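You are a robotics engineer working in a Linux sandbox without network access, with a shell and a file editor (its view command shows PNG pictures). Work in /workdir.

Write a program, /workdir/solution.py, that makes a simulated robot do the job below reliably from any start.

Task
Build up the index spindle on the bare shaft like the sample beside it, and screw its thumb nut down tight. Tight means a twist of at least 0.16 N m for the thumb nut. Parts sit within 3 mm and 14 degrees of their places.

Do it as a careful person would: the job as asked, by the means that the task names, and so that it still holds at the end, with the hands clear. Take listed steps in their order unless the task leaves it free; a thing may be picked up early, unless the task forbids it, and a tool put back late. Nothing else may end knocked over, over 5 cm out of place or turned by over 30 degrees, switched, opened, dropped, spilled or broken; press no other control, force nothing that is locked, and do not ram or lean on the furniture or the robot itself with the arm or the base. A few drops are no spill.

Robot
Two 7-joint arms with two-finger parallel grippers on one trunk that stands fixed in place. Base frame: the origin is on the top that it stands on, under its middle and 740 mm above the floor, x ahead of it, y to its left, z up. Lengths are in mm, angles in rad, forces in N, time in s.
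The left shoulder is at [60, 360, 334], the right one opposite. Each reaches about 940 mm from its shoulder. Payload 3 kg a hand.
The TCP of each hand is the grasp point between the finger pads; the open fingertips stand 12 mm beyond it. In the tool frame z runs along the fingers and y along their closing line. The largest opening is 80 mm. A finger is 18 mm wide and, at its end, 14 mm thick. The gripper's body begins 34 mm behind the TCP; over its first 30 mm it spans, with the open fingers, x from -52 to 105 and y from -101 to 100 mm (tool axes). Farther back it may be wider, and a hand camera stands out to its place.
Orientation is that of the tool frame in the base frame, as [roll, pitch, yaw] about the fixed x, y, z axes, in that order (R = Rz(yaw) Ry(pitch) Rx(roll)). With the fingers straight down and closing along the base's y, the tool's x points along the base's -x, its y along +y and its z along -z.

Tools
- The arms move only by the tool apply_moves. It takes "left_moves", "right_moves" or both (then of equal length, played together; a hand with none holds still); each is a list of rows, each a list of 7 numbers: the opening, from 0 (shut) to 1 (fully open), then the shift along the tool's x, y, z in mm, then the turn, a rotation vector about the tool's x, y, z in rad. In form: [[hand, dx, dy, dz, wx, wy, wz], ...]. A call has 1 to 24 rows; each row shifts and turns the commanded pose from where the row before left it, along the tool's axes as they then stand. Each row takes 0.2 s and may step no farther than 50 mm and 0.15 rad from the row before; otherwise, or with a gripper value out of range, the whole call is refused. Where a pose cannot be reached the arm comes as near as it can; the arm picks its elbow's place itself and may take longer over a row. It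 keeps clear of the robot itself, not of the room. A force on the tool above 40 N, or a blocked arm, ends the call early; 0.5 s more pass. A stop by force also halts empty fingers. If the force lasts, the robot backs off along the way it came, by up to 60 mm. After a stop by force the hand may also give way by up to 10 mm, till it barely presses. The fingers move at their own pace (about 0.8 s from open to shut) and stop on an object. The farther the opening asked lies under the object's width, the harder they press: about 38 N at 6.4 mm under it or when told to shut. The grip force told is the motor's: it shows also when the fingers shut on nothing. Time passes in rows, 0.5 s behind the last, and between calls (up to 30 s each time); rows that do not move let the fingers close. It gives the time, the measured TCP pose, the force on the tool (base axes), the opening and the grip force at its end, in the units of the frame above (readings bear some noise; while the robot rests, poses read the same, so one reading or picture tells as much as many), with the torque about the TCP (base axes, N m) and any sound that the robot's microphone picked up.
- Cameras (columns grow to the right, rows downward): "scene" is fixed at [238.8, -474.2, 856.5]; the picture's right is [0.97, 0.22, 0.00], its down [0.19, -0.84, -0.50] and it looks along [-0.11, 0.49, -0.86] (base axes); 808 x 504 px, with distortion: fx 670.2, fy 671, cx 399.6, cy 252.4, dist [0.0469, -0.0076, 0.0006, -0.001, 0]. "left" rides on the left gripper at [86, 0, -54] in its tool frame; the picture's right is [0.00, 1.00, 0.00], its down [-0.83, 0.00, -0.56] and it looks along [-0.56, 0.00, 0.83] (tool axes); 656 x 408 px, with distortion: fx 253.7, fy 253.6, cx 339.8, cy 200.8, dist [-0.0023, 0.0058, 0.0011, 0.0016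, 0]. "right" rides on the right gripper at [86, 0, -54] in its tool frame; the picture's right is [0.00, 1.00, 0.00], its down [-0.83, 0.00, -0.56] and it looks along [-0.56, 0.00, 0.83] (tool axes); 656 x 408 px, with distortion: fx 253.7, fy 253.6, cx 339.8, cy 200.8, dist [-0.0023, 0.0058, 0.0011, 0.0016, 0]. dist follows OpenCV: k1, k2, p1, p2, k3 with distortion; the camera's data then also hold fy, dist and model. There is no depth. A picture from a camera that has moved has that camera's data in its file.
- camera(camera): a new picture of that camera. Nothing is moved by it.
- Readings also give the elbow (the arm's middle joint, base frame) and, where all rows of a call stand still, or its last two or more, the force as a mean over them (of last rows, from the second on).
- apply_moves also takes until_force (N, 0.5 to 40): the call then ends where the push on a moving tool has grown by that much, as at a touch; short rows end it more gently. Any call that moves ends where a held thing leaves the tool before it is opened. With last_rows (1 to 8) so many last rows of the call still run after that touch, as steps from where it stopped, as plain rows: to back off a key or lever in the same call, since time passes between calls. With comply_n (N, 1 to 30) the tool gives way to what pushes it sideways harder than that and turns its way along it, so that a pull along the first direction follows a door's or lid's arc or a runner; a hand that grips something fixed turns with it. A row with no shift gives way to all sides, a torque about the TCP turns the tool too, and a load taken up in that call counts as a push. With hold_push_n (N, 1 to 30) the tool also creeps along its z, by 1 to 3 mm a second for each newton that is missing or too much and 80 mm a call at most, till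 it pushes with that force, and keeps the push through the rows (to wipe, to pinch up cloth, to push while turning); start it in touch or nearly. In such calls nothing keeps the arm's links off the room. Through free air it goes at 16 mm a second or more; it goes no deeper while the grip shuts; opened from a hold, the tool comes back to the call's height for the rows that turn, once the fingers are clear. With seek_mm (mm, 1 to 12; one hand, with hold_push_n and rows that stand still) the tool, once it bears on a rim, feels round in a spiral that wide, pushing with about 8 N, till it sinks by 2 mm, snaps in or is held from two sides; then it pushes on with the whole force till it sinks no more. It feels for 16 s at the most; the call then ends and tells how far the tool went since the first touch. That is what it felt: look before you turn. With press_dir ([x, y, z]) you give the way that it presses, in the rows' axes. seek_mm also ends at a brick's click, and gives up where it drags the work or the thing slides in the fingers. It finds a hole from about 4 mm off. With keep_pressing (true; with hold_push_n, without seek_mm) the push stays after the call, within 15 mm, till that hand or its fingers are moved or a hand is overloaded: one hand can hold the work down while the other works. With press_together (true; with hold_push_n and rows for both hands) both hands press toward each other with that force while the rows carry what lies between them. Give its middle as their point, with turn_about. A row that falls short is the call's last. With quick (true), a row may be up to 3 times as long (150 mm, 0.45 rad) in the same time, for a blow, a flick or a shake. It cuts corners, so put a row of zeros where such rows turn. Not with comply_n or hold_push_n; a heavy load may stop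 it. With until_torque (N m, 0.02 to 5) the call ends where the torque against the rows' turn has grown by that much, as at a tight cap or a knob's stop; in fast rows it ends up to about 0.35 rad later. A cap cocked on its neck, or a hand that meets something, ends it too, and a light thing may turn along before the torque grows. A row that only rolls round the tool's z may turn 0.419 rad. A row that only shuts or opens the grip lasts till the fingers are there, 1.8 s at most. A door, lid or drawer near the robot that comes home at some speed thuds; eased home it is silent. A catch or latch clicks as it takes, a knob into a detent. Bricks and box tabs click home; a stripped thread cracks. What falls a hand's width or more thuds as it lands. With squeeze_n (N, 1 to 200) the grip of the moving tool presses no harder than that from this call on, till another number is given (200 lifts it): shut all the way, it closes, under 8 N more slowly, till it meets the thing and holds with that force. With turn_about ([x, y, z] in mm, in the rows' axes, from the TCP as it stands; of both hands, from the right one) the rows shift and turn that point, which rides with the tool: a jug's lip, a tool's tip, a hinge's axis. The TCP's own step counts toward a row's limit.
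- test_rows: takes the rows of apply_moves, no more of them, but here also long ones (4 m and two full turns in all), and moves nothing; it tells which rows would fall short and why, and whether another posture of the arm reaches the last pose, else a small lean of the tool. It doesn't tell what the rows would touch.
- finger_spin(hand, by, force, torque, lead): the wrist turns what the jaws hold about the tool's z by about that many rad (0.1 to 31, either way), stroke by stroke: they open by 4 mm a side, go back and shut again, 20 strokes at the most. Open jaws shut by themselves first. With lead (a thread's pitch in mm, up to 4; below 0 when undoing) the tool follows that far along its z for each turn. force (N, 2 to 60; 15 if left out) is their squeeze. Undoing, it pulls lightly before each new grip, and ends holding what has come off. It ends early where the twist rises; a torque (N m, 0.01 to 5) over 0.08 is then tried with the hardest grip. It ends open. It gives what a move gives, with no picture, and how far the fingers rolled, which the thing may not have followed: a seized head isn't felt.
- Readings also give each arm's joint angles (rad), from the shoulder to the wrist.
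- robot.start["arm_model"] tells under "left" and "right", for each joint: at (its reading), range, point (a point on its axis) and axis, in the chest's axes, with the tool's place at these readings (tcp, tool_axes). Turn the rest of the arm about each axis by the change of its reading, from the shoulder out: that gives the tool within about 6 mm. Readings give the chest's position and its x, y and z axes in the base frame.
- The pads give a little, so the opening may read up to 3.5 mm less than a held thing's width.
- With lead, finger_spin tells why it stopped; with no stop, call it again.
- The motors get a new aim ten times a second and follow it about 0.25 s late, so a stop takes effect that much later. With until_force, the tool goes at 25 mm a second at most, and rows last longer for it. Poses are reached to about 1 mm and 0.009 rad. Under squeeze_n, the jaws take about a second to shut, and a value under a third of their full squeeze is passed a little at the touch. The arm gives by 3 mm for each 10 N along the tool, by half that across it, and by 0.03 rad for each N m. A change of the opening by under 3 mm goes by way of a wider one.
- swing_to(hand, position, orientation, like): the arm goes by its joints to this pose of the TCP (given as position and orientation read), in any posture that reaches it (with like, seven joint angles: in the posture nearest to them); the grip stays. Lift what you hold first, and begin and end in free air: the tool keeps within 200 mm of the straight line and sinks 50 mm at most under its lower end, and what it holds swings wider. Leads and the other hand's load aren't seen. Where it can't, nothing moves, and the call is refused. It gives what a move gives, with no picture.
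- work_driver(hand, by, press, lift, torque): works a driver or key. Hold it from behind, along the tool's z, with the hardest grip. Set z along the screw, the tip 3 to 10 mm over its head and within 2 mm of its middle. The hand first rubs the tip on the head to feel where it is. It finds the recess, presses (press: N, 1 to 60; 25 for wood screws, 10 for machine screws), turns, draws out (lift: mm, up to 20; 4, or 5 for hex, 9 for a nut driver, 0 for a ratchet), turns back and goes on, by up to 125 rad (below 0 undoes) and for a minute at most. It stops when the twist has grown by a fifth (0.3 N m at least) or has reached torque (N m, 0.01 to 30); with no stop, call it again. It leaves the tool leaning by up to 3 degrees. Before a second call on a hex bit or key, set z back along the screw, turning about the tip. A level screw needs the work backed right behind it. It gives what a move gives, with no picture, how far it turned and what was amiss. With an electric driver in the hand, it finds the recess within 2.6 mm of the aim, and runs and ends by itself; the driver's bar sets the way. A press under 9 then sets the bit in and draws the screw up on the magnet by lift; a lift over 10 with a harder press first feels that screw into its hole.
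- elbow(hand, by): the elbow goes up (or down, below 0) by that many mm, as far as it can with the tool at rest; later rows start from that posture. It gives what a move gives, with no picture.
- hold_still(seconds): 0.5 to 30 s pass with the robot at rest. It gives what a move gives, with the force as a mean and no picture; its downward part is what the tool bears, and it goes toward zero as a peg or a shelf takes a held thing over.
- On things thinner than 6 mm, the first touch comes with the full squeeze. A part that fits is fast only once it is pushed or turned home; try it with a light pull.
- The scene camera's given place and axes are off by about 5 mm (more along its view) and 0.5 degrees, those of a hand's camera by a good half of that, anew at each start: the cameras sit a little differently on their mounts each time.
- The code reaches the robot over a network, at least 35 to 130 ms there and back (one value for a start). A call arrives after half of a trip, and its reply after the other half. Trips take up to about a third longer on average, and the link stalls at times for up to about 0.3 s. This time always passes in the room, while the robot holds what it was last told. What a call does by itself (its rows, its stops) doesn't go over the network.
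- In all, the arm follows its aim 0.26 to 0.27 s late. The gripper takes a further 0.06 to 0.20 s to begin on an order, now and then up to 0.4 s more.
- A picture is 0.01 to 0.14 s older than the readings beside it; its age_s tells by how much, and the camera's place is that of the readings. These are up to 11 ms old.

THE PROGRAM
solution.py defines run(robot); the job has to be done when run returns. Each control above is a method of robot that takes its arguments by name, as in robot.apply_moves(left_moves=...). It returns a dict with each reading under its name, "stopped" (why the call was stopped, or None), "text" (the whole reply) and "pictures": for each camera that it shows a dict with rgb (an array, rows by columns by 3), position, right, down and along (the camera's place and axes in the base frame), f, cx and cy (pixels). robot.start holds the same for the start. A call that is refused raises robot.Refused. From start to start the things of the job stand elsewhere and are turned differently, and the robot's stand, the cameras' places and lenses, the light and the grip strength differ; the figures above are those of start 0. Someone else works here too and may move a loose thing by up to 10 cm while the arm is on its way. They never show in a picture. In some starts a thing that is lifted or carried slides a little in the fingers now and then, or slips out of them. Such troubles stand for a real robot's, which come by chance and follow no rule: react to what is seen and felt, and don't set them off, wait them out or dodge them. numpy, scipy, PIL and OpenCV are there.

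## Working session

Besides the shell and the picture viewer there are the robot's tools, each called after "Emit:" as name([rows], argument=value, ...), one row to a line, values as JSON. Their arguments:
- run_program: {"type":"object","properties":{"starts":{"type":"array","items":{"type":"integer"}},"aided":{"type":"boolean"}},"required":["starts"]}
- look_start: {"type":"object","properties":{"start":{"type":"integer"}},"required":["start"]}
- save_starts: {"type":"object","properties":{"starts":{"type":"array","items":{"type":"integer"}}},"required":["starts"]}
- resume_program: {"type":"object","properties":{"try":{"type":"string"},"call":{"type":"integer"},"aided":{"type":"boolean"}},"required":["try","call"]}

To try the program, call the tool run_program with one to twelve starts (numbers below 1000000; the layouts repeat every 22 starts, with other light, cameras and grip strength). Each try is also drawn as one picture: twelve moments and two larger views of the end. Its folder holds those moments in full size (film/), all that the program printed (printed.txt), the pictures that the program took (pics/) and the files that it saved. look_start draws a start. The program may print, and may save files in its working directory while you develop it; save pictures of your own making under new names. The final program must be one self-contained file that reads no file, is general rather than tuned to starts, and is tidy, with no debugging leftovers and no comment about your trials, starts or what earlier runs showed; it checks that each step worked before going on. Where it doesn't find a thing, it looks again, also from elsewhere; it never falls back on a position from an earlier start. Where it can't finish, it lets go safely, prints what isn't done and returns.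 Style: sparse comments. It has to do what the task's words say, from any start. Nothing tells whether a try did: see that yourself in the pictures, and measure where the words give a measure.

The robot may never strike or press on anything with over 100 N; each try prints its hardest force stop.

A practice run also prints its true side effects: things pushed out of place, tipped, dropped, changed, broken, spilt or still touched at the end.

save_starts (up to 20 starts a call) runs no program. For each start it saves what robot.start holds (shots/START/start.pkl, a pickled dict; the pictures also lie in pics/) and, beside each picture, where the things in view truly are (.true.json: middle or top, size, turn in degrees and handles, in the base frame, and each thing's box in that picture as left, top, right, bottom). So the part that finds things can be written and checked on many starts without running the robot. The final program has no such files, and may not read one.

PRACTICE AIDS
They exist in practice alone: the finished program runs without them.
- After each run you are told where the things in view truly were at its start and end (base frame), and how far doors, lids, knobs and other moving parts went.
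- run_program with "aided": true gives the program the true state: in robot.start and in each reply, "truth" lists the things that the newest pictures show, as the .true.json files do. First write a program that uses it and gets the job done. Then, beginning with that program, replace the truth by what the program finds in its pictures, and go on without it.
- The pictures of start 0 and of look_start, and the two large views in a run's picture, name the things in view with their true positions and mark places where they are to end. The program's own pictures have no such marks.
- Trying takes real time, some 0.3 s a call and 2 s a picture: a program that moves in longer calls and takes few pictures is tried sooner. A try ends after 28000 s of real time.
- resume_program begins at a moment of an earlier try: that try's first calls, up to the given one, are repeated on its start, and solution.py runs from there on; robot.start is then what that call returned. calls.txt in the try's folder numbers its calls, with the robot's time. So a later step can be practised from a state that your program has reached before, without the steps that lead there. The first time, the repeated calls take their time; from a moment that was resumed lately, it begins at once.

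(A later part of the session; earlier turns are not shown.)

```bash
cd /workdir/dev; cat s_plan.py
```

```text
def trace(poses, step=20.0, turn=0.12):
    """Evenly spaced poses along the straight legs between the given ones."""
    out = [poses[0]]
    for (a, A), (b, B) in zip(poses, poses[1:]):
        w = rotvec(A.T @ B)
        n = int(max(np.linalg.norm(b - a) / step, np.linalg.norm(w) / turn)) + 1
        out += [(a + (b - a) * t, A @ turned(w * t)) for t in np.arange(1, n + 1) / n]
    return out


def plain_postures(hand, p, R):
    """Solutions that don't twist the upper arm or the wrist round or reach behind the post, thinned out."""
    q = postures(hand, p, R, 0.017)
    elbow, wrist = (forward(hand, q)[1][j] * (1, SIDE[hand], 1) for j in (2, 4))
    in_front = (wrist[:, 1] > 0) | (np.cross(elbow, wrist)[:, 2] < 0)
    q = q[in_front & (abs(q[:, 2]) < 2.4) & (abs(q[:, 4]) < 2.1) & (q[:, 0] > -1.0) & (limit_room(q) > 0.04)]
    return q[np.unique(np.round(q[:, [0, 2, 4]] / 0.2), axis=0, return_index=True)[1]]


def twist(q):
    return np.maximum(abs(q[:, 2]) - 1.2, 0) + np.maximum(abs(q[:, 4]) - 1.0, 0)


def is_parked(q):
    return joint_distance(q, PARK) < 200


AMPLE = 20.0


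def rate(space, poses, q=None, merit=AMPLE, least=1.0):
    """Follows the poses from the postures q (by default from all). Gives the first and last joints and
    the merit, about the least room in mm, which is -inf for the postures that don't come up to `least`."""
    poses = trace(poses)
    hand_room = space.hand_room(*map(np.array, zip(*poses))).min()
    if q is None:
        q = plain_postures(space.hand, *poses[0]) if 2 * hand_room >= least else np.empty((0, 7))
    first, q = q, q.copy()
    merit = np.minimum(merit, np.full(len(q), 2 * hand_room))
    for pose in poses:
        merit[merit < least] = -np.inf
        alive = np.isfinite(merit)
        if not alive.any():
            break
        j = follow(space.hand, q[alive], *pose, 2)
        pace, q[alive] = abs(j - q[alive]).max(1), j
        merit[alive] = np.minimum.reduce([merit[alive], space.arm_room(j), 140 * limit_room(j) - 3, 22 - 6 * twist(j), 30 - 60 * pace])
    return first, q, np.where(merit < least, -np.inf, merit)


# ---------------------------------------------------------------- the things

TIP, SHOULDER_TOP, COLLAR_TOP = 112.0, 97.0, 36.0
BASE_HALF, BASE_TOP = (40.0, 50.0), 20.0
HOVER, CARRY = 50.0, TIP + 14
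PALM_LIMIT = TIP - 29
LABEL = np.array(list(product((39.0, 43.0), (-47.0, 47.0), (0.0, 32.0))))  # on the sample's base
PITCH, NUT_OPENING, STROKE = 1.25, 42.0, 2.4
ASIDE, STAGE, SHAFT = range(3)  # where a part is taken: to a clear spot as it lies, to one upright, or onto the shaft


@dataclass(eq=False)
class Part:
    name: str
    colour: str
    shape: Shape
    tips: float  # how far the fingertips stay above the underside
    reversible: bool = False
    seat: float = 0.0
    pose: tuple = None  # at the middle of the underside; None while it isn't known where the part is
    fitted: bool = False
    set_downs: int = 0
    failed: tuple = ()  # the places, hands and tool axes with which it couldn't be taken
    doubted: bool = False

    @property
    def centre(self):
        return self.pose[0] + self.pose[1][:, 2] * self.shape.height / 2

    @property
    def upright(self):
        return self.pose[1][2, 2] > 0.99

    @property
    def flat(self):
        return np.arctan2(self.pose[1][1, 0], self.pose[1][0, 0])

    def cloud(self, pose=None):
        at, R = pose or self.pose
        return at + self.shape.cloud @ R.T

    def rule_out(self, plan):
        self.failed += ((self.centre, plan.hand, plan.grasp.axes),)

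    def failures(self, hand):
        """The tool axes with which this hand couldn't take the part where it lies now."""
        return [R for at, tried, R in self.failed if tried == hand and np.linalg.norm(at - self.centre) < 10]

    def seated(self, plate):
        return np.array([*plate[:2], self.seat]), rot(2, plate[2])

    def posts(self, pose=None):
        at, R = pose or self.pose
        if R[2, 2] > 0.99:
            sectors = [(r, min(spread, np.pi / 2), top) for r, _, top, spread in self.shape.solids]
            return [(*(at - r * np.cos(spread) * R[:, 0])[:2], r * np.sin(spread), at[2] + top + 1) for r, spread, top in sectors]
        cloud = self.cloud(pose)
        middle = (cloud.min(0) + cloud.max(0))[:2] / 2
        return [(*middle, np.linalg.norm(cloud[:, :2] - middle, axis=1).max(), cloud[:, 2].max())]


def spindle_parts():
    whole = np.pi
    return [Part("pulley", "grey", Shape([(19.2, 0, 20, whole)], 6.2, 4.8, waist=1.8), 7.0, reversible=True),
            Part("disc", "grey", Shape([(12, 0, 13.8, whole), (27.5, 0, 1.6, whole)], 6.2, 4.8, (19.5, 25, 1.15)), 4.5),
            Part("spacer", "blue", Shape([(11.1, 0, 14, whole)], 6.25), 3.0, reversible=True),
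            Part("flag", "red", Shape([(12, 0, 13.8, whole), (27.8, 0, 1.5, whole / 3)], 6.2, 4.8), 4.5),
            Part("thumb nut", "yellow", Shape([(13.95, 4, 14, whole), (8, 0, 4, whole)], 4.35), 3.0)]


def stack(parts):
    """Gives the parts their seats on the shaft in this order, from the bottom up."""
    for n, part in enumerate(parts):
        part.seat = COLLAR_TOP + sum(round(below.shape.height) for below in parts[:n])
    return list(parts)


def backed(pose, by=HOVER):
    return pose[0] - by * pose[1][:, 2], pose[1]


def at_height(pose, z):
    return np.array([*pose[0][:2], z]), pose[1]


def yaw_of(R):
    return np.arctan2(-R[0, 1], R[1, 1])


@dataclass(eq=False)
class Grasp:
    axes: np.ndarray
    offset: np.ndarray  # of the TCP from the part's centre
    width: float
    slant: float = 1.0  # the way in: 0 from straight above, 1 along the fingers

    @classmethod
    def upright(cls, part, R, shift=0.0, rise=0.0, slant=1.0):
        offset = shift * R[:, 0] - 6 * R[:, 2]
        offset[2] = part.tips + rise - part.shape.height / 2 - 12 * R[2, 2] + 9 * abs(R[2, 0])
        return cls(R, offset, 2 * part.shape.solids[0][0], slant)

    @classmethod
    def around(cls, part, R, across, deep):
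        """A grasp with the axes R on whatever of the part lies between the fingers."""
        y = cls(R, -R @ (across, 0, deep), 0).between_fingers(part)[1]
        return cls(R, -R @ (across, -(y.min() + y.max()) / 2, deep), np.ptp(y))

    @classmethod
    def aligned(cls, part, R, across, deep):
        """The same, with the axes turned so that the fingers close along the part's axis or square to it."""
        along = (R[:, 1] @ part.pose[1][:, 2]) * part.pose[1][:, 2]
        closing = along if along @ along > 0.5 else R[:, 1] - along
        side = np.cross(closing, R[:, 2])
        return cls.around(part, np.stack([v / np.linalg.norm(v) for v in (side, closing, np.cross(side, closing))], 1), across, deep)

    @property
    def opening(self):
        return self.width + 16

    @property
    def pitch(self):
        return np.arcsin(self.axes[2, 0])

    def way_out(self, part):
        """The poses at the part, hovering over it and at carrying height."""
        p, R = part.centre + self.offset, self.axes
        out = -R[:, 2] * [self.slant, self.slant, 1]
        hover = p + HOVER * out / np.linalg.norm(out), R
        hang = p[2] - part.pose[0][2] if part.upright else 40
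        return [(p, R), hover, at_height(hover, max(CARRY + hang, hover[0][2]))]

    def held(self, part):
        return relative((part.centre + self.offset, self.axes), part.pose)

    def between_fingers(self, part):
        """The tool coordinates of those points of the part that the closing fingers may meet."""
        at, R = self.held(part)
        points = at[:, None] + R @ part.shape.skin.T
        return points[:, (abs(points[0]) < 10.3) & (points[2] < 13.3)]

    def bite(self, part):
        """How far within the pads' rims the part is touched from both sides."""
        x, y, z = self.between_fingers(part)
        near, far = y < y.min() + 0.1, y > y.max() - 0.1
        facing = (np.hypot(x[near, None] - x[far], z[near, None] - z[far]) < 2).any(1)
        return np.max(8.5 - np.maximum(abs(x), abs(z - 3.5))[near][facing], initial=-2) if z.min() > -30 else -2

    def tip_height(self, part):
        R = self.axes
        return (part.centre + self.offset)[2] + 12 * R[2, 2] - 9 * abs(R[2, 0]) - (self.width / 2 + 22) * abs(R[2, 1])

    def following(self, part, before):
        """This grasp for a part that was thought to lie at another pose; None if the two differ much."""
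        old, new = before[1][:, 2], part.pose[1][:, 2]
        shift = np.linalg.norm(part.centre - before[0] - old * part.shape.height / 2)
        new = new * (np.sign(old @ new) if part.reversible else 1)
        tilt = turned(np.cross(old, new))
        return replace(self, axes=tilt @ self.axes, offset=tilt @ self.offset) if shift < 15 and old @ new > 0.98 else None


class RoughGrasp(Grasp):
    """A grasp askew to the part, which may turn between the fingers as they shut."""

    def bite(self, part):
        x, _, z = -self.offset @ self.axes
        return 6 - max(abs(x), abs(z - 3.5)) if self.between_fingers(part)[2].min() > -30 else -2


def release_height(part, held, pitch):
    """The TCP's height at which a held part touches the bench, or else the least that the hand needs."""
    up = tool_axes(0, pitch)[2]
    return max(-(part.cloud(held) @ up).min(), 3 + (HAND_BODY[:, 3] - HAND_BODY[:, :3] @ up).max())


def righting(part, held):
    """The tool's pitch at which a held part is best let go, and the margin (rad) with which it then falls upright.
    A part that is upside down is first only laid on its side, unless a wide rim comes down first."""
    axis = held[1][:, 2]
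    wanted = (np.arctan2(axis[0], -axis[2]) + 1.15) % (np.pi if part.reversible else 2 * np.pi) - 1.15
    steady = 1.25 if (part.shape.cloud @ (tool_axes(0, wanted - 1.2)[2] @ held[1])).min() < -25 else 0.85
    pitch = np.clip(wanted, -0.55, np.clip(wanted - steady + 0.35, 0.8, 1.42))
    if abs(axis[1]) > 0.5:
        return pitch, -1.0
    if part.pose[1][2, 2] < -0.9 and steady < 1:
        pitch = wanted - 1.72
        return pitch, 0.05 * (part.shape.solids[0][0] + 6 - drop_height(part, held, pitch))
    return pitch, steady - abs(wanted - pitch)


def drop_height(part, held, pitch):
    """How high the middle of a held part is when it is let go."""
    return release_height(part, held, pitch) + tool_axes(0, pitch)[2] @ (held[0] + held[1][:, 2] * part.shape.height / 2)


@dataclass
class Plan:
    merit: float
    hand: str
    grasp: Grasp
    goal: int
    joints: np.ndarray  # at carrying height over the part
    over: tuple
    down: tuple


class Bench:
    """What is known of the work place, and the ways that follow from it."""

    def __init__(self, wall):
        self.parts, self.wall = stack(spindle_parts()), wall
        self.rng = np.random.default_rng(0)
        self.spindle = self.sample = None  # x, y and the way that the shaft's flat faces

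    def things(self, without=None, shaft=True):
        if self.spindle is None:
            return [(200, 0, 0, TIP + 10, (250, 450))]
        (x, y, yaw), (u, v, way) = self.spindle, self.sample
        things = [(x, y, 0, BASE_TOP + 1, BASE_HALF, yaw), (x, y, 18, COLLAR_TOP), (u, v, 1, BASE_TOP + 4, BASE_HALF, way)]
        things += [(*placed(LABEL, self.sample).mean(0)[:2], 0, LABEL[-1, 2], np.ptp(LABEL[:, :2], axis=0) / 2, way)]
        things += [(*screw[:2], 3.5, screw[2]) for screw in placed(SCREWS, self.spindle)] + [(x, y, 6, TIP)] * shaft
        things += [(*axis, r + 2.5, top + 2) for part in self.parts for *axis, r, top in part.posts(part.seated(self.sample))]
        return things + [post for part in self.parts if part.pose and part is not without for post in part.posts()]

    def move_spindle(self, place):
        """Enters the spindle's place, taking along what is on it."""
        old, new = ((np.array([x, y, 0]), rot(2, flat)) for x, y, flat in (self.spindle, place))
        for part in self.parts:
            if part.pose and self.on_shaft(part):
                part.pose = compose(new, relative(old, part.pose))
        self.spindle = place

    def space(self, hand, opening, without=None, shaft=True):
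        return Space(hand, PARK, self.wall, self.things(without, shaft), opening)

    def on_shaft(self, part):
        return np.linalg.norm(part.pose[0][:2] - self.spindle[:2]) < 10

    def is_home(self, part):
        """Whether the part is on its seat; the nut only has to rest on its thread."""
        top = TIP - 3 if part.seat > SHOULDER_TOP else part.seat + 2.5
        return self.on_shaft(part) and part.upright and part.seat - 4 < part.pose[0][2] < top

    def levels(self, spot):
        """The heights on which a part may rest round this spot."""
        return [0.0] + [BASE_TOP for x, y, yaw in (self.spindle, self.sample) if to_post(spot, x, y, 0, TIP, BASE_HALF, yaw) < 15]

    def has_room(self, part, pose):
        """Whether a loose part could lie at this pose."""
        cloud = part.cloud(pose)
        solids = FEET[:1] + [post for x, y, z in SHOULDER.values() for post in ((x, y, 70, z), (x - 62, y, 0, 16, (90, 92)))]
        solids += [post for x, y, yaw in (self.spindle, self.sample) for post in ((x, y, 0, BASE_TOP, BASE_HALF, yaw), (x, y, 18, COLLAR_TOP))]
        borne = cloud[:, 2].min() < 5 or len(self.levels(cloud.mean(0))) > 1
        return borne and cloud[:, 0].max() < self.wall + 12 and min(to_post(cloud, *solid).min() for solid in solids) > -6

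    def lookalikes(self, part):
        """Point clouds of the other things that may have the part's colour."""
        drums = [(0, 0, 53, 0, 66)] + [(*plate[:2], *size) for plate in (self.spindle, self.sample)
                                       for size in ((20, BASE_TOP, COLLAR_TOP), (8, COLLAR_TOP, TIP))]
        angles = np.arange(12) * np.pi / 6
        clouds = [np.vstack([ring(r, z, angles) for z in heights]) + (x, y, 0) for x, y, r, *heights in drums]
        clouds += [placed(LABEL, self.sample)] + [other.cloud(other.seated(self.sample)) for other in self.parts]
        return clouds + [other.cloud() for other in self.parts if other.fitted or other.pose and other is not part and other.colour == part.colour]

    def free_spots(self, part):
        """A few clear places in the open part of the bench between the spindle and the wall, the best first."""
        middle = np.array([(self.spindle[0] + self.wall) / 2 - 20, 0, 0])
        spots = middle + np.mgrid[-80:41:20, -200:201:20, :1].reshape(3, -1).T
        clear = np.minimum.reduce([to_post(spots, *thing) for thing in self.things(part)])
        cost = np.linalg.norm(spots - middle, axis=1) + 8 * np.maximum((70 if part.upright else 100) - clear, 0)
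        cost += 8 * np.maximum(125 - np.linalg.norm(spots[:, :2] - self.spindle[:2], axis=1), 0)
        chosen = []
        for k in np.argsort(cost):
            if len(chosen) < 5 and clear[k] > 45 and all(np.linalg.norm(spots[k] - spot) > 55 for spot in chosen):
                chosen.append(spots[k])
        return chosen

    def onto_shaft(self, part, held, flat):
        """The tool's poses over the shaft and at its lowest, for the held part upright and facing `flat`."""
        R = rot(2, flat) @ held[1].T
        pose = (*self.spindle[:2], 0) - R @ held[0], R
        return at_height(pose, pose[0][2] + CARRY), at_height(pose, max(pose[0][2] + part.seat, PALM_LIMIT))

    def endings(self, part, grasp, goal):
        """The ways (over, down) in which a part taken with this grasp may be brought to its goal."""
        held, yaw = grasp.held(part), yaw_of(grasp.axes)
        needed = [self.spindle[2] - part.flat] if part.shape.keyed and part.upright else []
        if goal == SHAFT:
            return [self.onto_shaft(part, held, part.flat + turn) for turn in needed or (0.0, 1.4, -1.4)]
        if goal == STAGE:
            pitch = righting(part, held)[0]
            turns = needed + [0.0, 0.7, -0.7, 1.4, -1.4] + ([] if part.upright else [2.1, -2.1, 2.8, -2.8])
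        else:
            pitch, turns = grasp.pitch, self.rng.permutation([0.7, -0.7, 1.4, -1.4, 2.1, -2.1, 2.8, -2.8])
        heights = grasp.way_out(part)[2][0][2], release_height(part, held, pitch)
        return [[(spot + z * UP, tool_axes(yaw + turn, pitch)) for z in heights] for spot, turn in product(self.free_spots(part), turns)]

    def ways(self, part, hand, grasp, goal, least, q=None):
        """The plans for taking the part with this grasp, from above or from the hovering postures q."""
        space = self.space(hand, grasp.opening, part, shaft=not self.on_shaft(part))
        at, hover, up = grasp.way_out(part)
        first, last, merit = rate(space, [up] * (q is None) + [hover, at, hover, up], q, least=least)
        if not np.isfinite(merit).any():
            return
        ending = self.space(hand, grasp.opening, part, shaft=goal != SHAFT)
        for over, down in self.endings(part, grasp, goal):
            if 2 * ending.hand_room(*down) < least:
                continue
            _, joints, total = rate(space, [up, over], last, merit, least)
            total = rate(ending, [over, down, backed(down)], joints, total, least)[2]
            for k in np.flatnonzero(np.isfinite(total)):
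                yield Plan(total[k], hand, grasp, goal, first[k], over, down)
            least = max(least, total.max() + 1.5)
            if least > merit.max():
                return

    def usual_grasps(self, part, joints):
        """The options (cost, hand, grasp, goal) for an upright part."""
        options, on_shaft = [], self.on_shaft(part)
        pitches = (0.0,) if on_shaft else (0.0, 0.25, -0.25, 0.5, -0.45)
        for hand, pitch, yaw in product(HANDS, pitches, np.radians(np.arange(0, 360, 10))):
            grasp = Grasp.upright(part, tool_axes(yaw, pitch))
            cost = 20 * abs(pitch) + 3 * is_parked(joints[hand]) - 0.2 * np.trace(tool_pose(hand, joints[hand])[1].T @ grasp.axes)
            cost += 4 * len(part.failures(hand))
            options.append((cost + 10 + 8 * part.set_downs, hand, grasp, STAGE))
            if 0 <= pitch < 0.3 and not on_shaft:
                options.append((cost, hand, grasp, SHAFT))
        return options

    def hand_room(self, part, grasps):
        """For many grasps, the hand's room at the part and on its way up."""
        space = self.space("right", max(grasp.opening for grasp in grasps), part)
        room = np.array([2 * grasp.tip_height(part) - 3 for grasp in grasps])
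        for leg in range(3):
            hopeful = np.flatnonzero(room > -3)
            for chunk in np.array_split(hopeful, len(hopeful) // 500 + 1) if len(hopeful) else ():
                poses = zip(*(grasps[k].way_out(part)[leg] for k in chunk))
                room[chunk] = np.minimum(room[chunk], space.hand_room(*map(np.array, poses)))
        return room

    def breed(self, part, make, low, high, drawback=lambda grasp: 0.0):
        """The best grasp of each direction and its cost, bred from random ones. `make` takes the tool's
        axes and more numbers, which lie between low and high."""
        low, high = np.array([-np.pi, -0.6, *low]), np.array([np.pi, 1.05, *high])
        draws = self.rng.uniform(low, high, (2000, len(low)))
        for spread in (0.25, 0.15, 0.08, 0.04, 0):
            grasps = [make(tool_axes(*draw[:2]), *draw[2:]) for draw in draws]
            room, bite = self.hand_room(part, grasps), np.array([grasp.bite(part) for grasp in grasps])
            costs = 6 * np.maximum(3 - bite, 0) + 6 * np.maximum(1 - room, 0) - 0.7 * bite - 2 * np.minimum(room, 5)
            costs += [drawback(grasp) for grasp in grasps]
            order, directions = np.argsort(costs), np.round([(yaw_of(grasp.axes), grasp.pitch) for grasp in grasps] / np.array(0.15))
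            kept = order[np.sort(np.unique(directions[order], axis=0, return_index=True)[1])[:120]]
            steps = self.rng.normal(size=(8 * len(kept), len(low))) * spread * np.r_[0.4, 0.4, (high - low)[2:]]
            draws = np.vstack([draws[kept], np.clip(np.repeat(draws[kept], 8, 0) + steps, low, high)])
        return [(costs[k], grasps[k]) for k in kept if room[k] > 0.5 and bite[k] > 2.3]

    def tight_grasps(self, part):
        """Options for an upright part in a narrow place."""
        bred = self.breed(part, partial(Grasp.upright, part), [-9, 0, 0], [9, 6, 2])
        return [(cost, hand, grasp, STAGE) for cost, grasp in bred for hand in HANDS]

    def tipped_grasps(self, part, goal, make):
        """Options for a part that isn't upright."""
        def drawback(grasp):
            pitch, margin = righting(part, grasp.held(part))
            falling = 30 * max(0.3 - margin, 0) - 3 * margin + 0.3 * drop_height(part, grasp.held(part), pitch)
            return 40 * abs(grasp.axes[2, 1]) + 3 * abs(grasp.pitch) + (goal == STAGE) * falling

        bred = self.breed(part, partial(make, part), [-8, 0], [8, 14], drawback)
        return [(cost, hand, grasp, goal) for cost, grasp in bred for hand in HANDS
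                if abs(grasp.axes[2, 1]) < 0.15 and (goal == ASIDE or righting(part, grasp.held(part))[1] > 0)]

    def choose(self, part, joints, options, enough):
        """The plan with the best merit for its cost; the search ends once no more than `enough` can be won."""
        best, best_score = None, -np.inf
        for cost, hand, grasp, goal in sorted(options, key=lambda option: option[0]):
            least = max(1.0, best_score + cost + 1.5)
            if least > enough:
                break
            if all(np.trace(R.T @ grasp.axes) < 2.9 for R in part.failures(hand)):
                for plan in self.ways(part, hand, grasp, goal, least):
                    score = plan.merit - cost - 0.0005 * joint_distance(plan.joints, joints[hand])
                    if score > best_score:
                        best, best_score = plan, score
        return best

    def plan(self, part, joints):
        """A good way to take the part, near the arms' present joints if possible, or None."""
        if not part.upright:
            kinds = (STAGE, Grasp.aligned), (ASIDE, Grasp.aligned), (ASIDE, RoughGrasp.around)
            return next(filter(None, (self.choose(part, joints, self.tipped_grasps(part, *kind), 6) for kind in kinds)), None)
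        plans = [self.choose(part, joints, self.usual_grasps(part, joints), AMPLE)]
        if not (plans[0] and plans[0].merit > 6 or self.on_shaft(part)):
            plans.append(self.choose(part, joints, self.tight_grasps(part), 9))
        return max(filter(None, plans), key=lambda plan: plan.merit, default=None)

    def spinning_postures(self, spot, joints):
        """Hands and joints for hovering over the nut, to go down round it and roll back by a stroke; the best first."""
        options = []
        for hand, yaw in product(HANDS, np.arange(12) * np.pi / 6):
            poses = [(spot + z * UP, tool_axes(yaw + share * STROKE)) for z, share in ((50, 0), (0, 0), (0, 0.5), (0, 1))]
            q, _, merit = rate(self.space(hand, NUT_OPENING, self.parts[-1], shaft=False), poses)
            costs = 6 * abs(q[:, 2]) + 20 * q[:, 3] + 3 * is_parked(joints[hand]) - 3 * np.cos(yaw + STROKE / 2) - merit
            options += [(costs[k], hand, q[k]) for k in np.argsort(costs)[:1] if merit[k] > 0]
        return [option[1:] for option in sorted(options, key=lambda option: option[0])]
```

```bash
cd /workdir/dev; cat s_arm.py s_eye.py
```

```text
# ---------------------------------------------------------------- moving

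NEAR = 130.0


class Stuck(Exception):
    """The job can't go on."""


class Arms:
    """The robot's controls and its latest readings."""

    def __init__(self, robot, bench):
        self.robot, self.bench, self.readings = robot, bench, dict(robot.start)
        self.opening = {hand: 80.0 for hand in HANDS}
        self.hand = "right"  # the one at work

    def call(self, control, **arguments):
        reply = getattr(self.robot, control)(**arguments)
        self.readings.update(reply)
        return reply

    def read(self, hand, name):
        return np.array(self.readings[f"{hand}_{name}"], float)

    def joints(self, hand):
        return self.read(hand, "joint angles")

    def pose(self, hand):
        return self.read(hand, "position"), Rotation.from_euler("xyz", self.read(hand, "orientation")).as_matrix()

    def miss(self, hand, pose):
        p, R = self.pose(hand)
        return np.linalg.norm(p - pose[0]) + 50 * np.linalg.norm(rotvec(R.T @ pose[1]))

    def rows(self, hand, poses):
        return [[self.opening[hand] / 80, *(A.T @ (b - a)).tolist(), *rotvec(A.T @ B).tolist()]
                for (a, A), (b, B) in zip(poses, poses[1:])]

    def can_follow(self, hand, poses):
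        rows = self.rows(hand, [self.pose(hand)] + poses)
        return "fall short" not in self.robot.test_rows(**{f"{hand}_moves": rows})["text"]

    def move(self, hand, pose, step=25.0, **options):
        """Goes straight to the pose; false if it was stopped or fell short."""
        rows = self.rows(hand, trace([self.pose(hand), pose], step))
        for n in range(0, len(rows), 24):
            if self.call("apply_moves", **{f"{hand}_moves": rows[n:n + 24]}, **options)["stopped"]:
                return False
        return self.miss(hand, pose) < 6

    def roll(self, hand, angle, step, sink=0.0, **options):
        """Goes forward by `sink` and then turns about the tool's z; false if it was stopped."""
        n, opening = int(np.ceil(abs(angle) / step)), self.opening[hand] / 80
        rows = [[opening, 0, 0, sink, 0, 0, 0]] * (sink > 0) + [[opening, 0, 0, 0, 0, 0, angle / n]] * n
        return not self.call("apply_moves", **{f"{hand}_moves": rows}, **options)["stopped"]

    def grip(self, hand, opening, squeeze=200, **options):
        self.opening[hand] = opening = float(min(opening, 80))
        self.call("apply_moves", **{f"{hand}_moves": [[opening / 80, 0, 0, 0, 0, 0, 0]] * 3}, squeeze_n=squeeze, **options)
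        return self.read(hand, "grip_width")

    def swing(self, space, q):
        """Goes by the joints to a posture, or else straight to its pose if that way is free."""
        hand, now = space.hand, self.joints(space.hand)
        p, R = tool_pose(hand, q)
        try:
            stopped = self.call("swing_to", hand=hand, position=p.tolist(), like=q.tolist(),
                                orientation=Rotation.from_matrix(R).as_euler("xyz").tolist())["stopped"]
        except self.robot.Refused:
            free = joint_distance(now, q) < NEAR or rate(space, [self.pose(hand), (p, R)], now[None])[2][0] > 0
            stopped = not (free and self.move(hand, (p, R)))
        return not stopped and joint_distance(self.joints(hand), q) < NEAR

    def space(self, hand):
        return Space(hand, self.joints(OTHER[hand]), self.bench.wall, self.bench.things(), self.opening[hand])

    def travel(self, hand, goal):
        """Brings an empty hand to a posture, or at least to its pose, round everything that is known."""
        space = self.space(hand)
        for stride, margin in ((500, 22), (250, 22), (250, 15), (120, 15)):
            path = plan_path(space, self.joints(hand), goal, self.bench.rng, margin)
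            if path is None:
                continue
            stops = [q for a, b in zip(path, path[1:]) for q in np.linspace(a, b, int(joint_distance(a, b) / stride) + 2)[1:]]
            if all(self.swing(space, q) for q in stops) or self.miss(hand, tool_pose(hand, goal)) < 6:
                return True
        return False

    def make_way(self, hand):
        """Parks the other arm, so that this one can work."""
        if not (is_parked(self.joints(OTHER[hand])) or self.travel(OTHER[hand], PARK)):
            raise Stuck(f"the {OTHER[hand]} arm didn't get out of the way")
        self.hand = hand

    def visit(self, hand, poses):
        """Brings an empty hand to that one of the poses which is near and roomy."""
        q = np.concatenate([plain_postures(hand, *pose) for pose in poses])
        room = self.bench.space(hand, self.opening[hand]).travel_room(q).min(1) if len(q) else np.empty(0)
        order = np.argsort(500 * twist(q) + joint_distance(q, self.joints(hand)) - 30 * np.minimum(room, 30))
        order = order[room[order] > 10]
        if len(order):
            self.make_way(hand)
        return any(self.travel(hand, q[k]) for k in order[:16:15])


# ---------------------------------------------------------------- looking

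CLEAR = 0.58
AROUND = np.radians(np.arange(0, 360, 30))


def viewing_poses(x, y, distance, pitch, yaws=AROUND):
    """Tool poses from which the hand's camera looks at a point of the bench."""
    return [((x, y, 0) - R @ (CAMERA_AT + distance * CAMERA_ALONG), R) for R in (tool_axes(yaw, pitch) for yaw in yaws)]


def colour_share(part, view, pose):
    pixels = view.pixels(part.cloud(pose))[None]
    return sample(view.shows(part.colour), pixels).sum() / (sample(view.free, pixels).sum() + 5)


def fit_of(part, views, pose, blur=0):
    return part.shape.score(views, pose[0][None], pose[1][None], blur)[0]


class Eyes:
    """Takes pictures with the hands' cameras and enters what they show in the model of the bench."""

    def __init__(self, arms, bench):
        self.arms, self.bench, self.mounts, self.calibrated = arms, bench, {}, set()

    def look(self, hand):
        self.arms.call("hold_still", seconds=0.5)
        picture, tool = self.arms.robot.camera(camera=hand)["pictures"][hand], self.arms.pose(hand)
        mount = self.mounts.setdefault(hand, Mount.given(picture, tool))
        return View(picture, mount, tool, self.arms.read(hand, "grip_width"))

    def look_from(self, hand, *choices):
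        """A view from one pose of each choice that the hand gets to."""
        return [self.look(hand) for poses in choices if self.arms.visit(hand, poses)]

    def survey(self):
        """Finds the wall, the spindle, the sample and the parts in plain sight."""
        bench, views = self.bench, [self.look(hand) for hand in HANDS]
        bench.wall = find_wall(views) or bench.wall
        for hand, pitch in (("right", 0.45), ("left", 0.25), ("right", 0.1)):
            views = self.look_from(hand, *(viewing_poses(210, y, 340, pitch) for y in (-170, 0, 190)))
            plates = find_plates(views) if views else []
            if len(plates) == 2:
                break
        else:
            raise Stuck("the spindle and its sample weren't found")
        bench.spindle, bench.sample = sorted(plates, key=lambda plate: sum(
            colour_share(part, view, part.seated(plate)) for part in bench.parts if part.colour != "grey" for view in views))
        views += self.calibrate(hand, views)
        bench.wall = find_wall(views) or bench.wall
        for yaws in (AROUND, AROUND[:6], AROUND[6:], AROUND[3:9]):
            views += self.look_from(hand, [pose for distance in (240, 300, 360) for pose in viewing_poses(*bench.sample[:2], distance, 0, yaws)])
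            if self.read_sample(views):
                break
        else:
            raise Stuck("the sample's order couldn't be made out")
        for part in bench.parts:
            self.notice(part, views)

    def calibrate(self, hand, earlier=()):
        """Looks at the spindle's screws from all sides, which corrects both its place and the camera's mount."""
        views = []
        self.arms.grip(hand, 80)
        for first in (0.0, 0.8, 0.4):
            views += self.look_from(hand, *([((*self.bench.spindle[:2], 0) + z * UP, tool_axes(first + n * np.pi / 2 + aside, pitch))
                                             for aside in (-0.5, 0, 0.5) for pitch in (0, 0.25)]
                                            for n, z in enumerate((150, 260, 150, 260))))
            place = adjust([*earlier, *views], self.bench.spindle, 9, self.mounts[hand])
            if place is not None:
                self.bench.move_spindle(place)
                self.calibrated.add(hand)
                return views
        raise Stuck("the screws of the spindle's base weren't seen well enough")

    def read_sample(self, views):
        """Puts the parts in the order in which they sit on the sample; false if that doesn't show clearly."""
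        bench, (*sleeves, nut) = self.bench, self.bench.parts
        rough = next((plate for plate in find_plates(views) if np.linalg.norm(plate[:2] - bench.sample[:2]) < 40), bench.sample)
        place = adjust(views, rough, 5)
        bench.sample = rough if place is None else place

        def likeness(order):
            poses = [(part, part.seated(bench.sample)) for part in stack(order)]
            return sum(fit_of(part, views, pose, 1) + 50 * sum(colour_share(part, view, pose) for view in views) for part, pose in poses)

        likenesses = {order: likeness(order) for order in permutations(sleeves)}
        second, best = sorted(likenesses, key=likenesses.get)[-2:]
        bench.parts = stack([*best, nut])
        return likenesses[best] > max(likenesses[second] + 80, 300)

    def check_spindle(self, view):
        """Corrects the spindle's place, also if it has been pushed; false if its screws don't show."""
        old = self.bench.spindle
        place = adjust([view], old, 4)
        if place is None:
            near = [plate for plate in find_plates([view]) if np.linalg.norm(plate[:2] - old[:2]) < 130]
            place = adjust([view], near[0], 4) if near else adjust([view], old, 12)
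        if place is not None:
            self.bench.move_spindle(np.array([*place[:2], old[2] + wrap(2 * (place[2] - old[2])) / 2]))
        return place is not None

    def find_spindle(self, hand):
        """Looks at the spindle from farther off, till its place is known again."""
        for distance, pitch in product((260, 340), (0.45, 0.1)):
            if any(map(self.check_spindle, self.look_from(hand, viewing_poses(*self.bench.spindle[:2], distance, pitch)))):
                return
        raise Stuck("the spindle is no longer in sight")

    def spots(self, part, view):
        mask = view.shows(part.colour) | view.free * (view.rgb.min(2) > 235)
        for cloud in self.bench.lookalikes(part):
            view.cover(mask, cloud)
        return [spot for spot in spots_of(view, mask, part.shape.size) if spot[0] < self.bench.wall]

    def rested(self, part, view, pose):
        """The pose moved along the line of sight till the part rests on what is under it."""
        at, R = pose
        if abs(R[2, 2]) > 0.985:
            R = turned(np.cross(R[:, 2], np.sign(R[2, 2]) * UP)) @ R
        if part.reversible and R[2, 2] < 0:
            at, R = at + R[:, 2] * part.shape.height, R @ rot(0, np.pi)
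        cloud, eye = part.cloud((at, R)), view.camera()[0]
        lowest = cloud[np.argmin(cloud[:, 2])]
        level = min(self.bench.levels(cloud.mean(0)), key=lambda z: abs(z - lowest[2]))
        return part.shape.refine([view], (at + (eye - at) * (level - lowest[2]) / (eye[2] - at[2]), R), UPRIGHT, (2, 1.5) + (1,) * 5)

    def recognise(self, part, view, spot, tipped):
        """How clearly the part shows round the spot, and its pose."""
        search = partial(part.shape.search, [view], spot, self.bench.levels(spot), self.bench.rng)
        pose = search(False)
        if tipped:
            other = self.rested(part, view, search(True))
            doubt = 1.25 if 0.2 < other[1][2, 2] or -0.98 < other[1][2, 2] < -0.2 else 1.05
            pose = other if other[1][2, 2] < 0.99 and fit_of(part, [view], other) > doubt * fit_of(part, [view], pose) else pose
        return self.credit(part, view, pose), pose

    def confirm(self, part, view):
        """Like recognise, for a part that may still lie as it was last seen. A tipped one needn't show
        as clearly then, nor in its own colour, as its sides may mirror the mat."""
        at, R = part.pose
        pose = self.rested(part, view, part.shape.best([view], at[None], R[None], UPRIGHT if part.upright else ANY_WAY, 2, 1))
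        if part.upright or abs(pose[1][:, 2] @ R[:, 2]) < 0.96:
            return self.credit(part, view, pose), pose
        return max(self.credit(part, view, pose) + 0.15, (CLEAR + 0.01) * (part.shape.clearness([view], pose) > 0.33)), pose

    def credit(self, part, view, pose):
        likely = self.bench.has_room(part, pose) and colour_share(part, view, pose) > 0.15
        return likely * part.shape.clearness([view], pose)

    def notice(self, part, views, tipped=False):
        """Enters the part's pose if it lies loose in one of the views, upright or (with `tipped`) in any way."""
        found = [self.recognise(part, view, spot, tipped and np.linalg.norm(spot - view.camera()[0]) < 400)
                 for view in views for spot in self.spots(part, view)]
        found += [self.confirm(part, view) for view in views if part.pose and (tipped or not part.upright)]
        clearness, pose = max(found, key=lambda sighting: sighting[0], default=(0, None))
        if clearness > CLEAR:
            part.pose = pose
        return clearness > CLEAR

    def notice_on_shaft(self, part, view):
        """Enters the part's pose if it shows on the shaft: snug on it, or else hanging loosely round the thread."""
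        (x, y, flat), turns = self.bench.spindle, np.arange(0, 2 * np.pi, 0.2) if part.shape.keyed else [0.0]
        z, turn = np.array(list(product(np.arange(part.seat - 3, TIP + 1), turns))).T
        at, R = (x, y, 0) + np.outer(z, UP), rot(2, flat + turn)
        for spread in (np.diag([0, 0, 2, 0, 0, 0.1])[[2, 5]], np.diag([1, 1, 1, 0.1, 0.1, 0.1])):
            pose = part.shape.best([view], at, R, spread, 1, 4)
            near = np.linalg.norm(pose[0][:2] - (x, y)) < 5 and pose[0][2] > part.seat - 4
            if near and part.shape.clearness([view], pose) > 0.36 and colour_share(part, view, pose) > 0.25:
                part.pose = pose
                return True
        return False

    def inspect(self, part, hand):
        """Looks down on the spindle; true if the part is where it belongs."""
        view, part.pose = self.look(hand), None
        if not self.check_spindle(view):
            self.find_spindle(hand)
        return self.notice_on_shaft(part, view) and self.bench.is_home(part)

    def find(self, part, hand):
        """Looks for a part, first near the hand and then all over the bench."""
        bench, here = self.bench, self.arms.pose(hand)[0][:2]
        targets = sorted(product((40, 180, 320), (-270, -90, 90, 270)), key=lambda target: np.linalg.norm(target - here))
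        stations = [(here, 280, 0.45), (bench.spindle[:2], 230, 0.0)] + [(target, 260, 0.45) for target in targets]
        stations += [(target, 220, 0.0) for target in targets]
        for target, distance, pitch in stations:
            for looking in (hand, OTHER[hand]):
                views = self.look_from(looking, viewing_poses(*target, distance, pitch))
                if views:
                    hand = looking
                    break
            if any(self.notice(part, [view], True) or self.notice_on_shaft(part, view) for view in views):
                return
        raise Stuck(f"the {part.name} wasn't found")

    def in_grip(self, part, view):
        """The pose in the tool's frame of a part that has just been gripped where it lay."""
        known, seen = (relative(view.tool, pose) for pose in (part.pose, part.shape.refine([view], part.pose, UPRIGHT)))
        at, R = seen if abs(seen[0][0] - known[0][0]) > 3 else known
        return at - (0, (at + R[:, 2] * part.shape.height / 2)[1], 0), R

    def in_hand(self, part, view, held):
        """How the part sits in the fingers by now: only turned a little, unless it has clearly slid."""
        before = compose(view.tool, held)
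        freedoms = np.array([[*4 * UP, 0, 0, 0], [0, 0, 0, *0.06 * view.tool[1][:, 1]], [0, 0, 0, *0.06 * before[1][:, 2]]])
        now = part.shape.refine([view], before, freedoms, (4, 3, 3, 2, 2, 1.5, 1.2, 1, 1, 1, 1))
        turn = rotvec(before[1].T @ now[1])
        if abs(now[0][2] - before[0][2]) + 20 * np.hypot(*turn[:2]) > 2.5:
            return relative(view.tool, now)
        return held[0], held[1] @ rot(2, turn[2])
```

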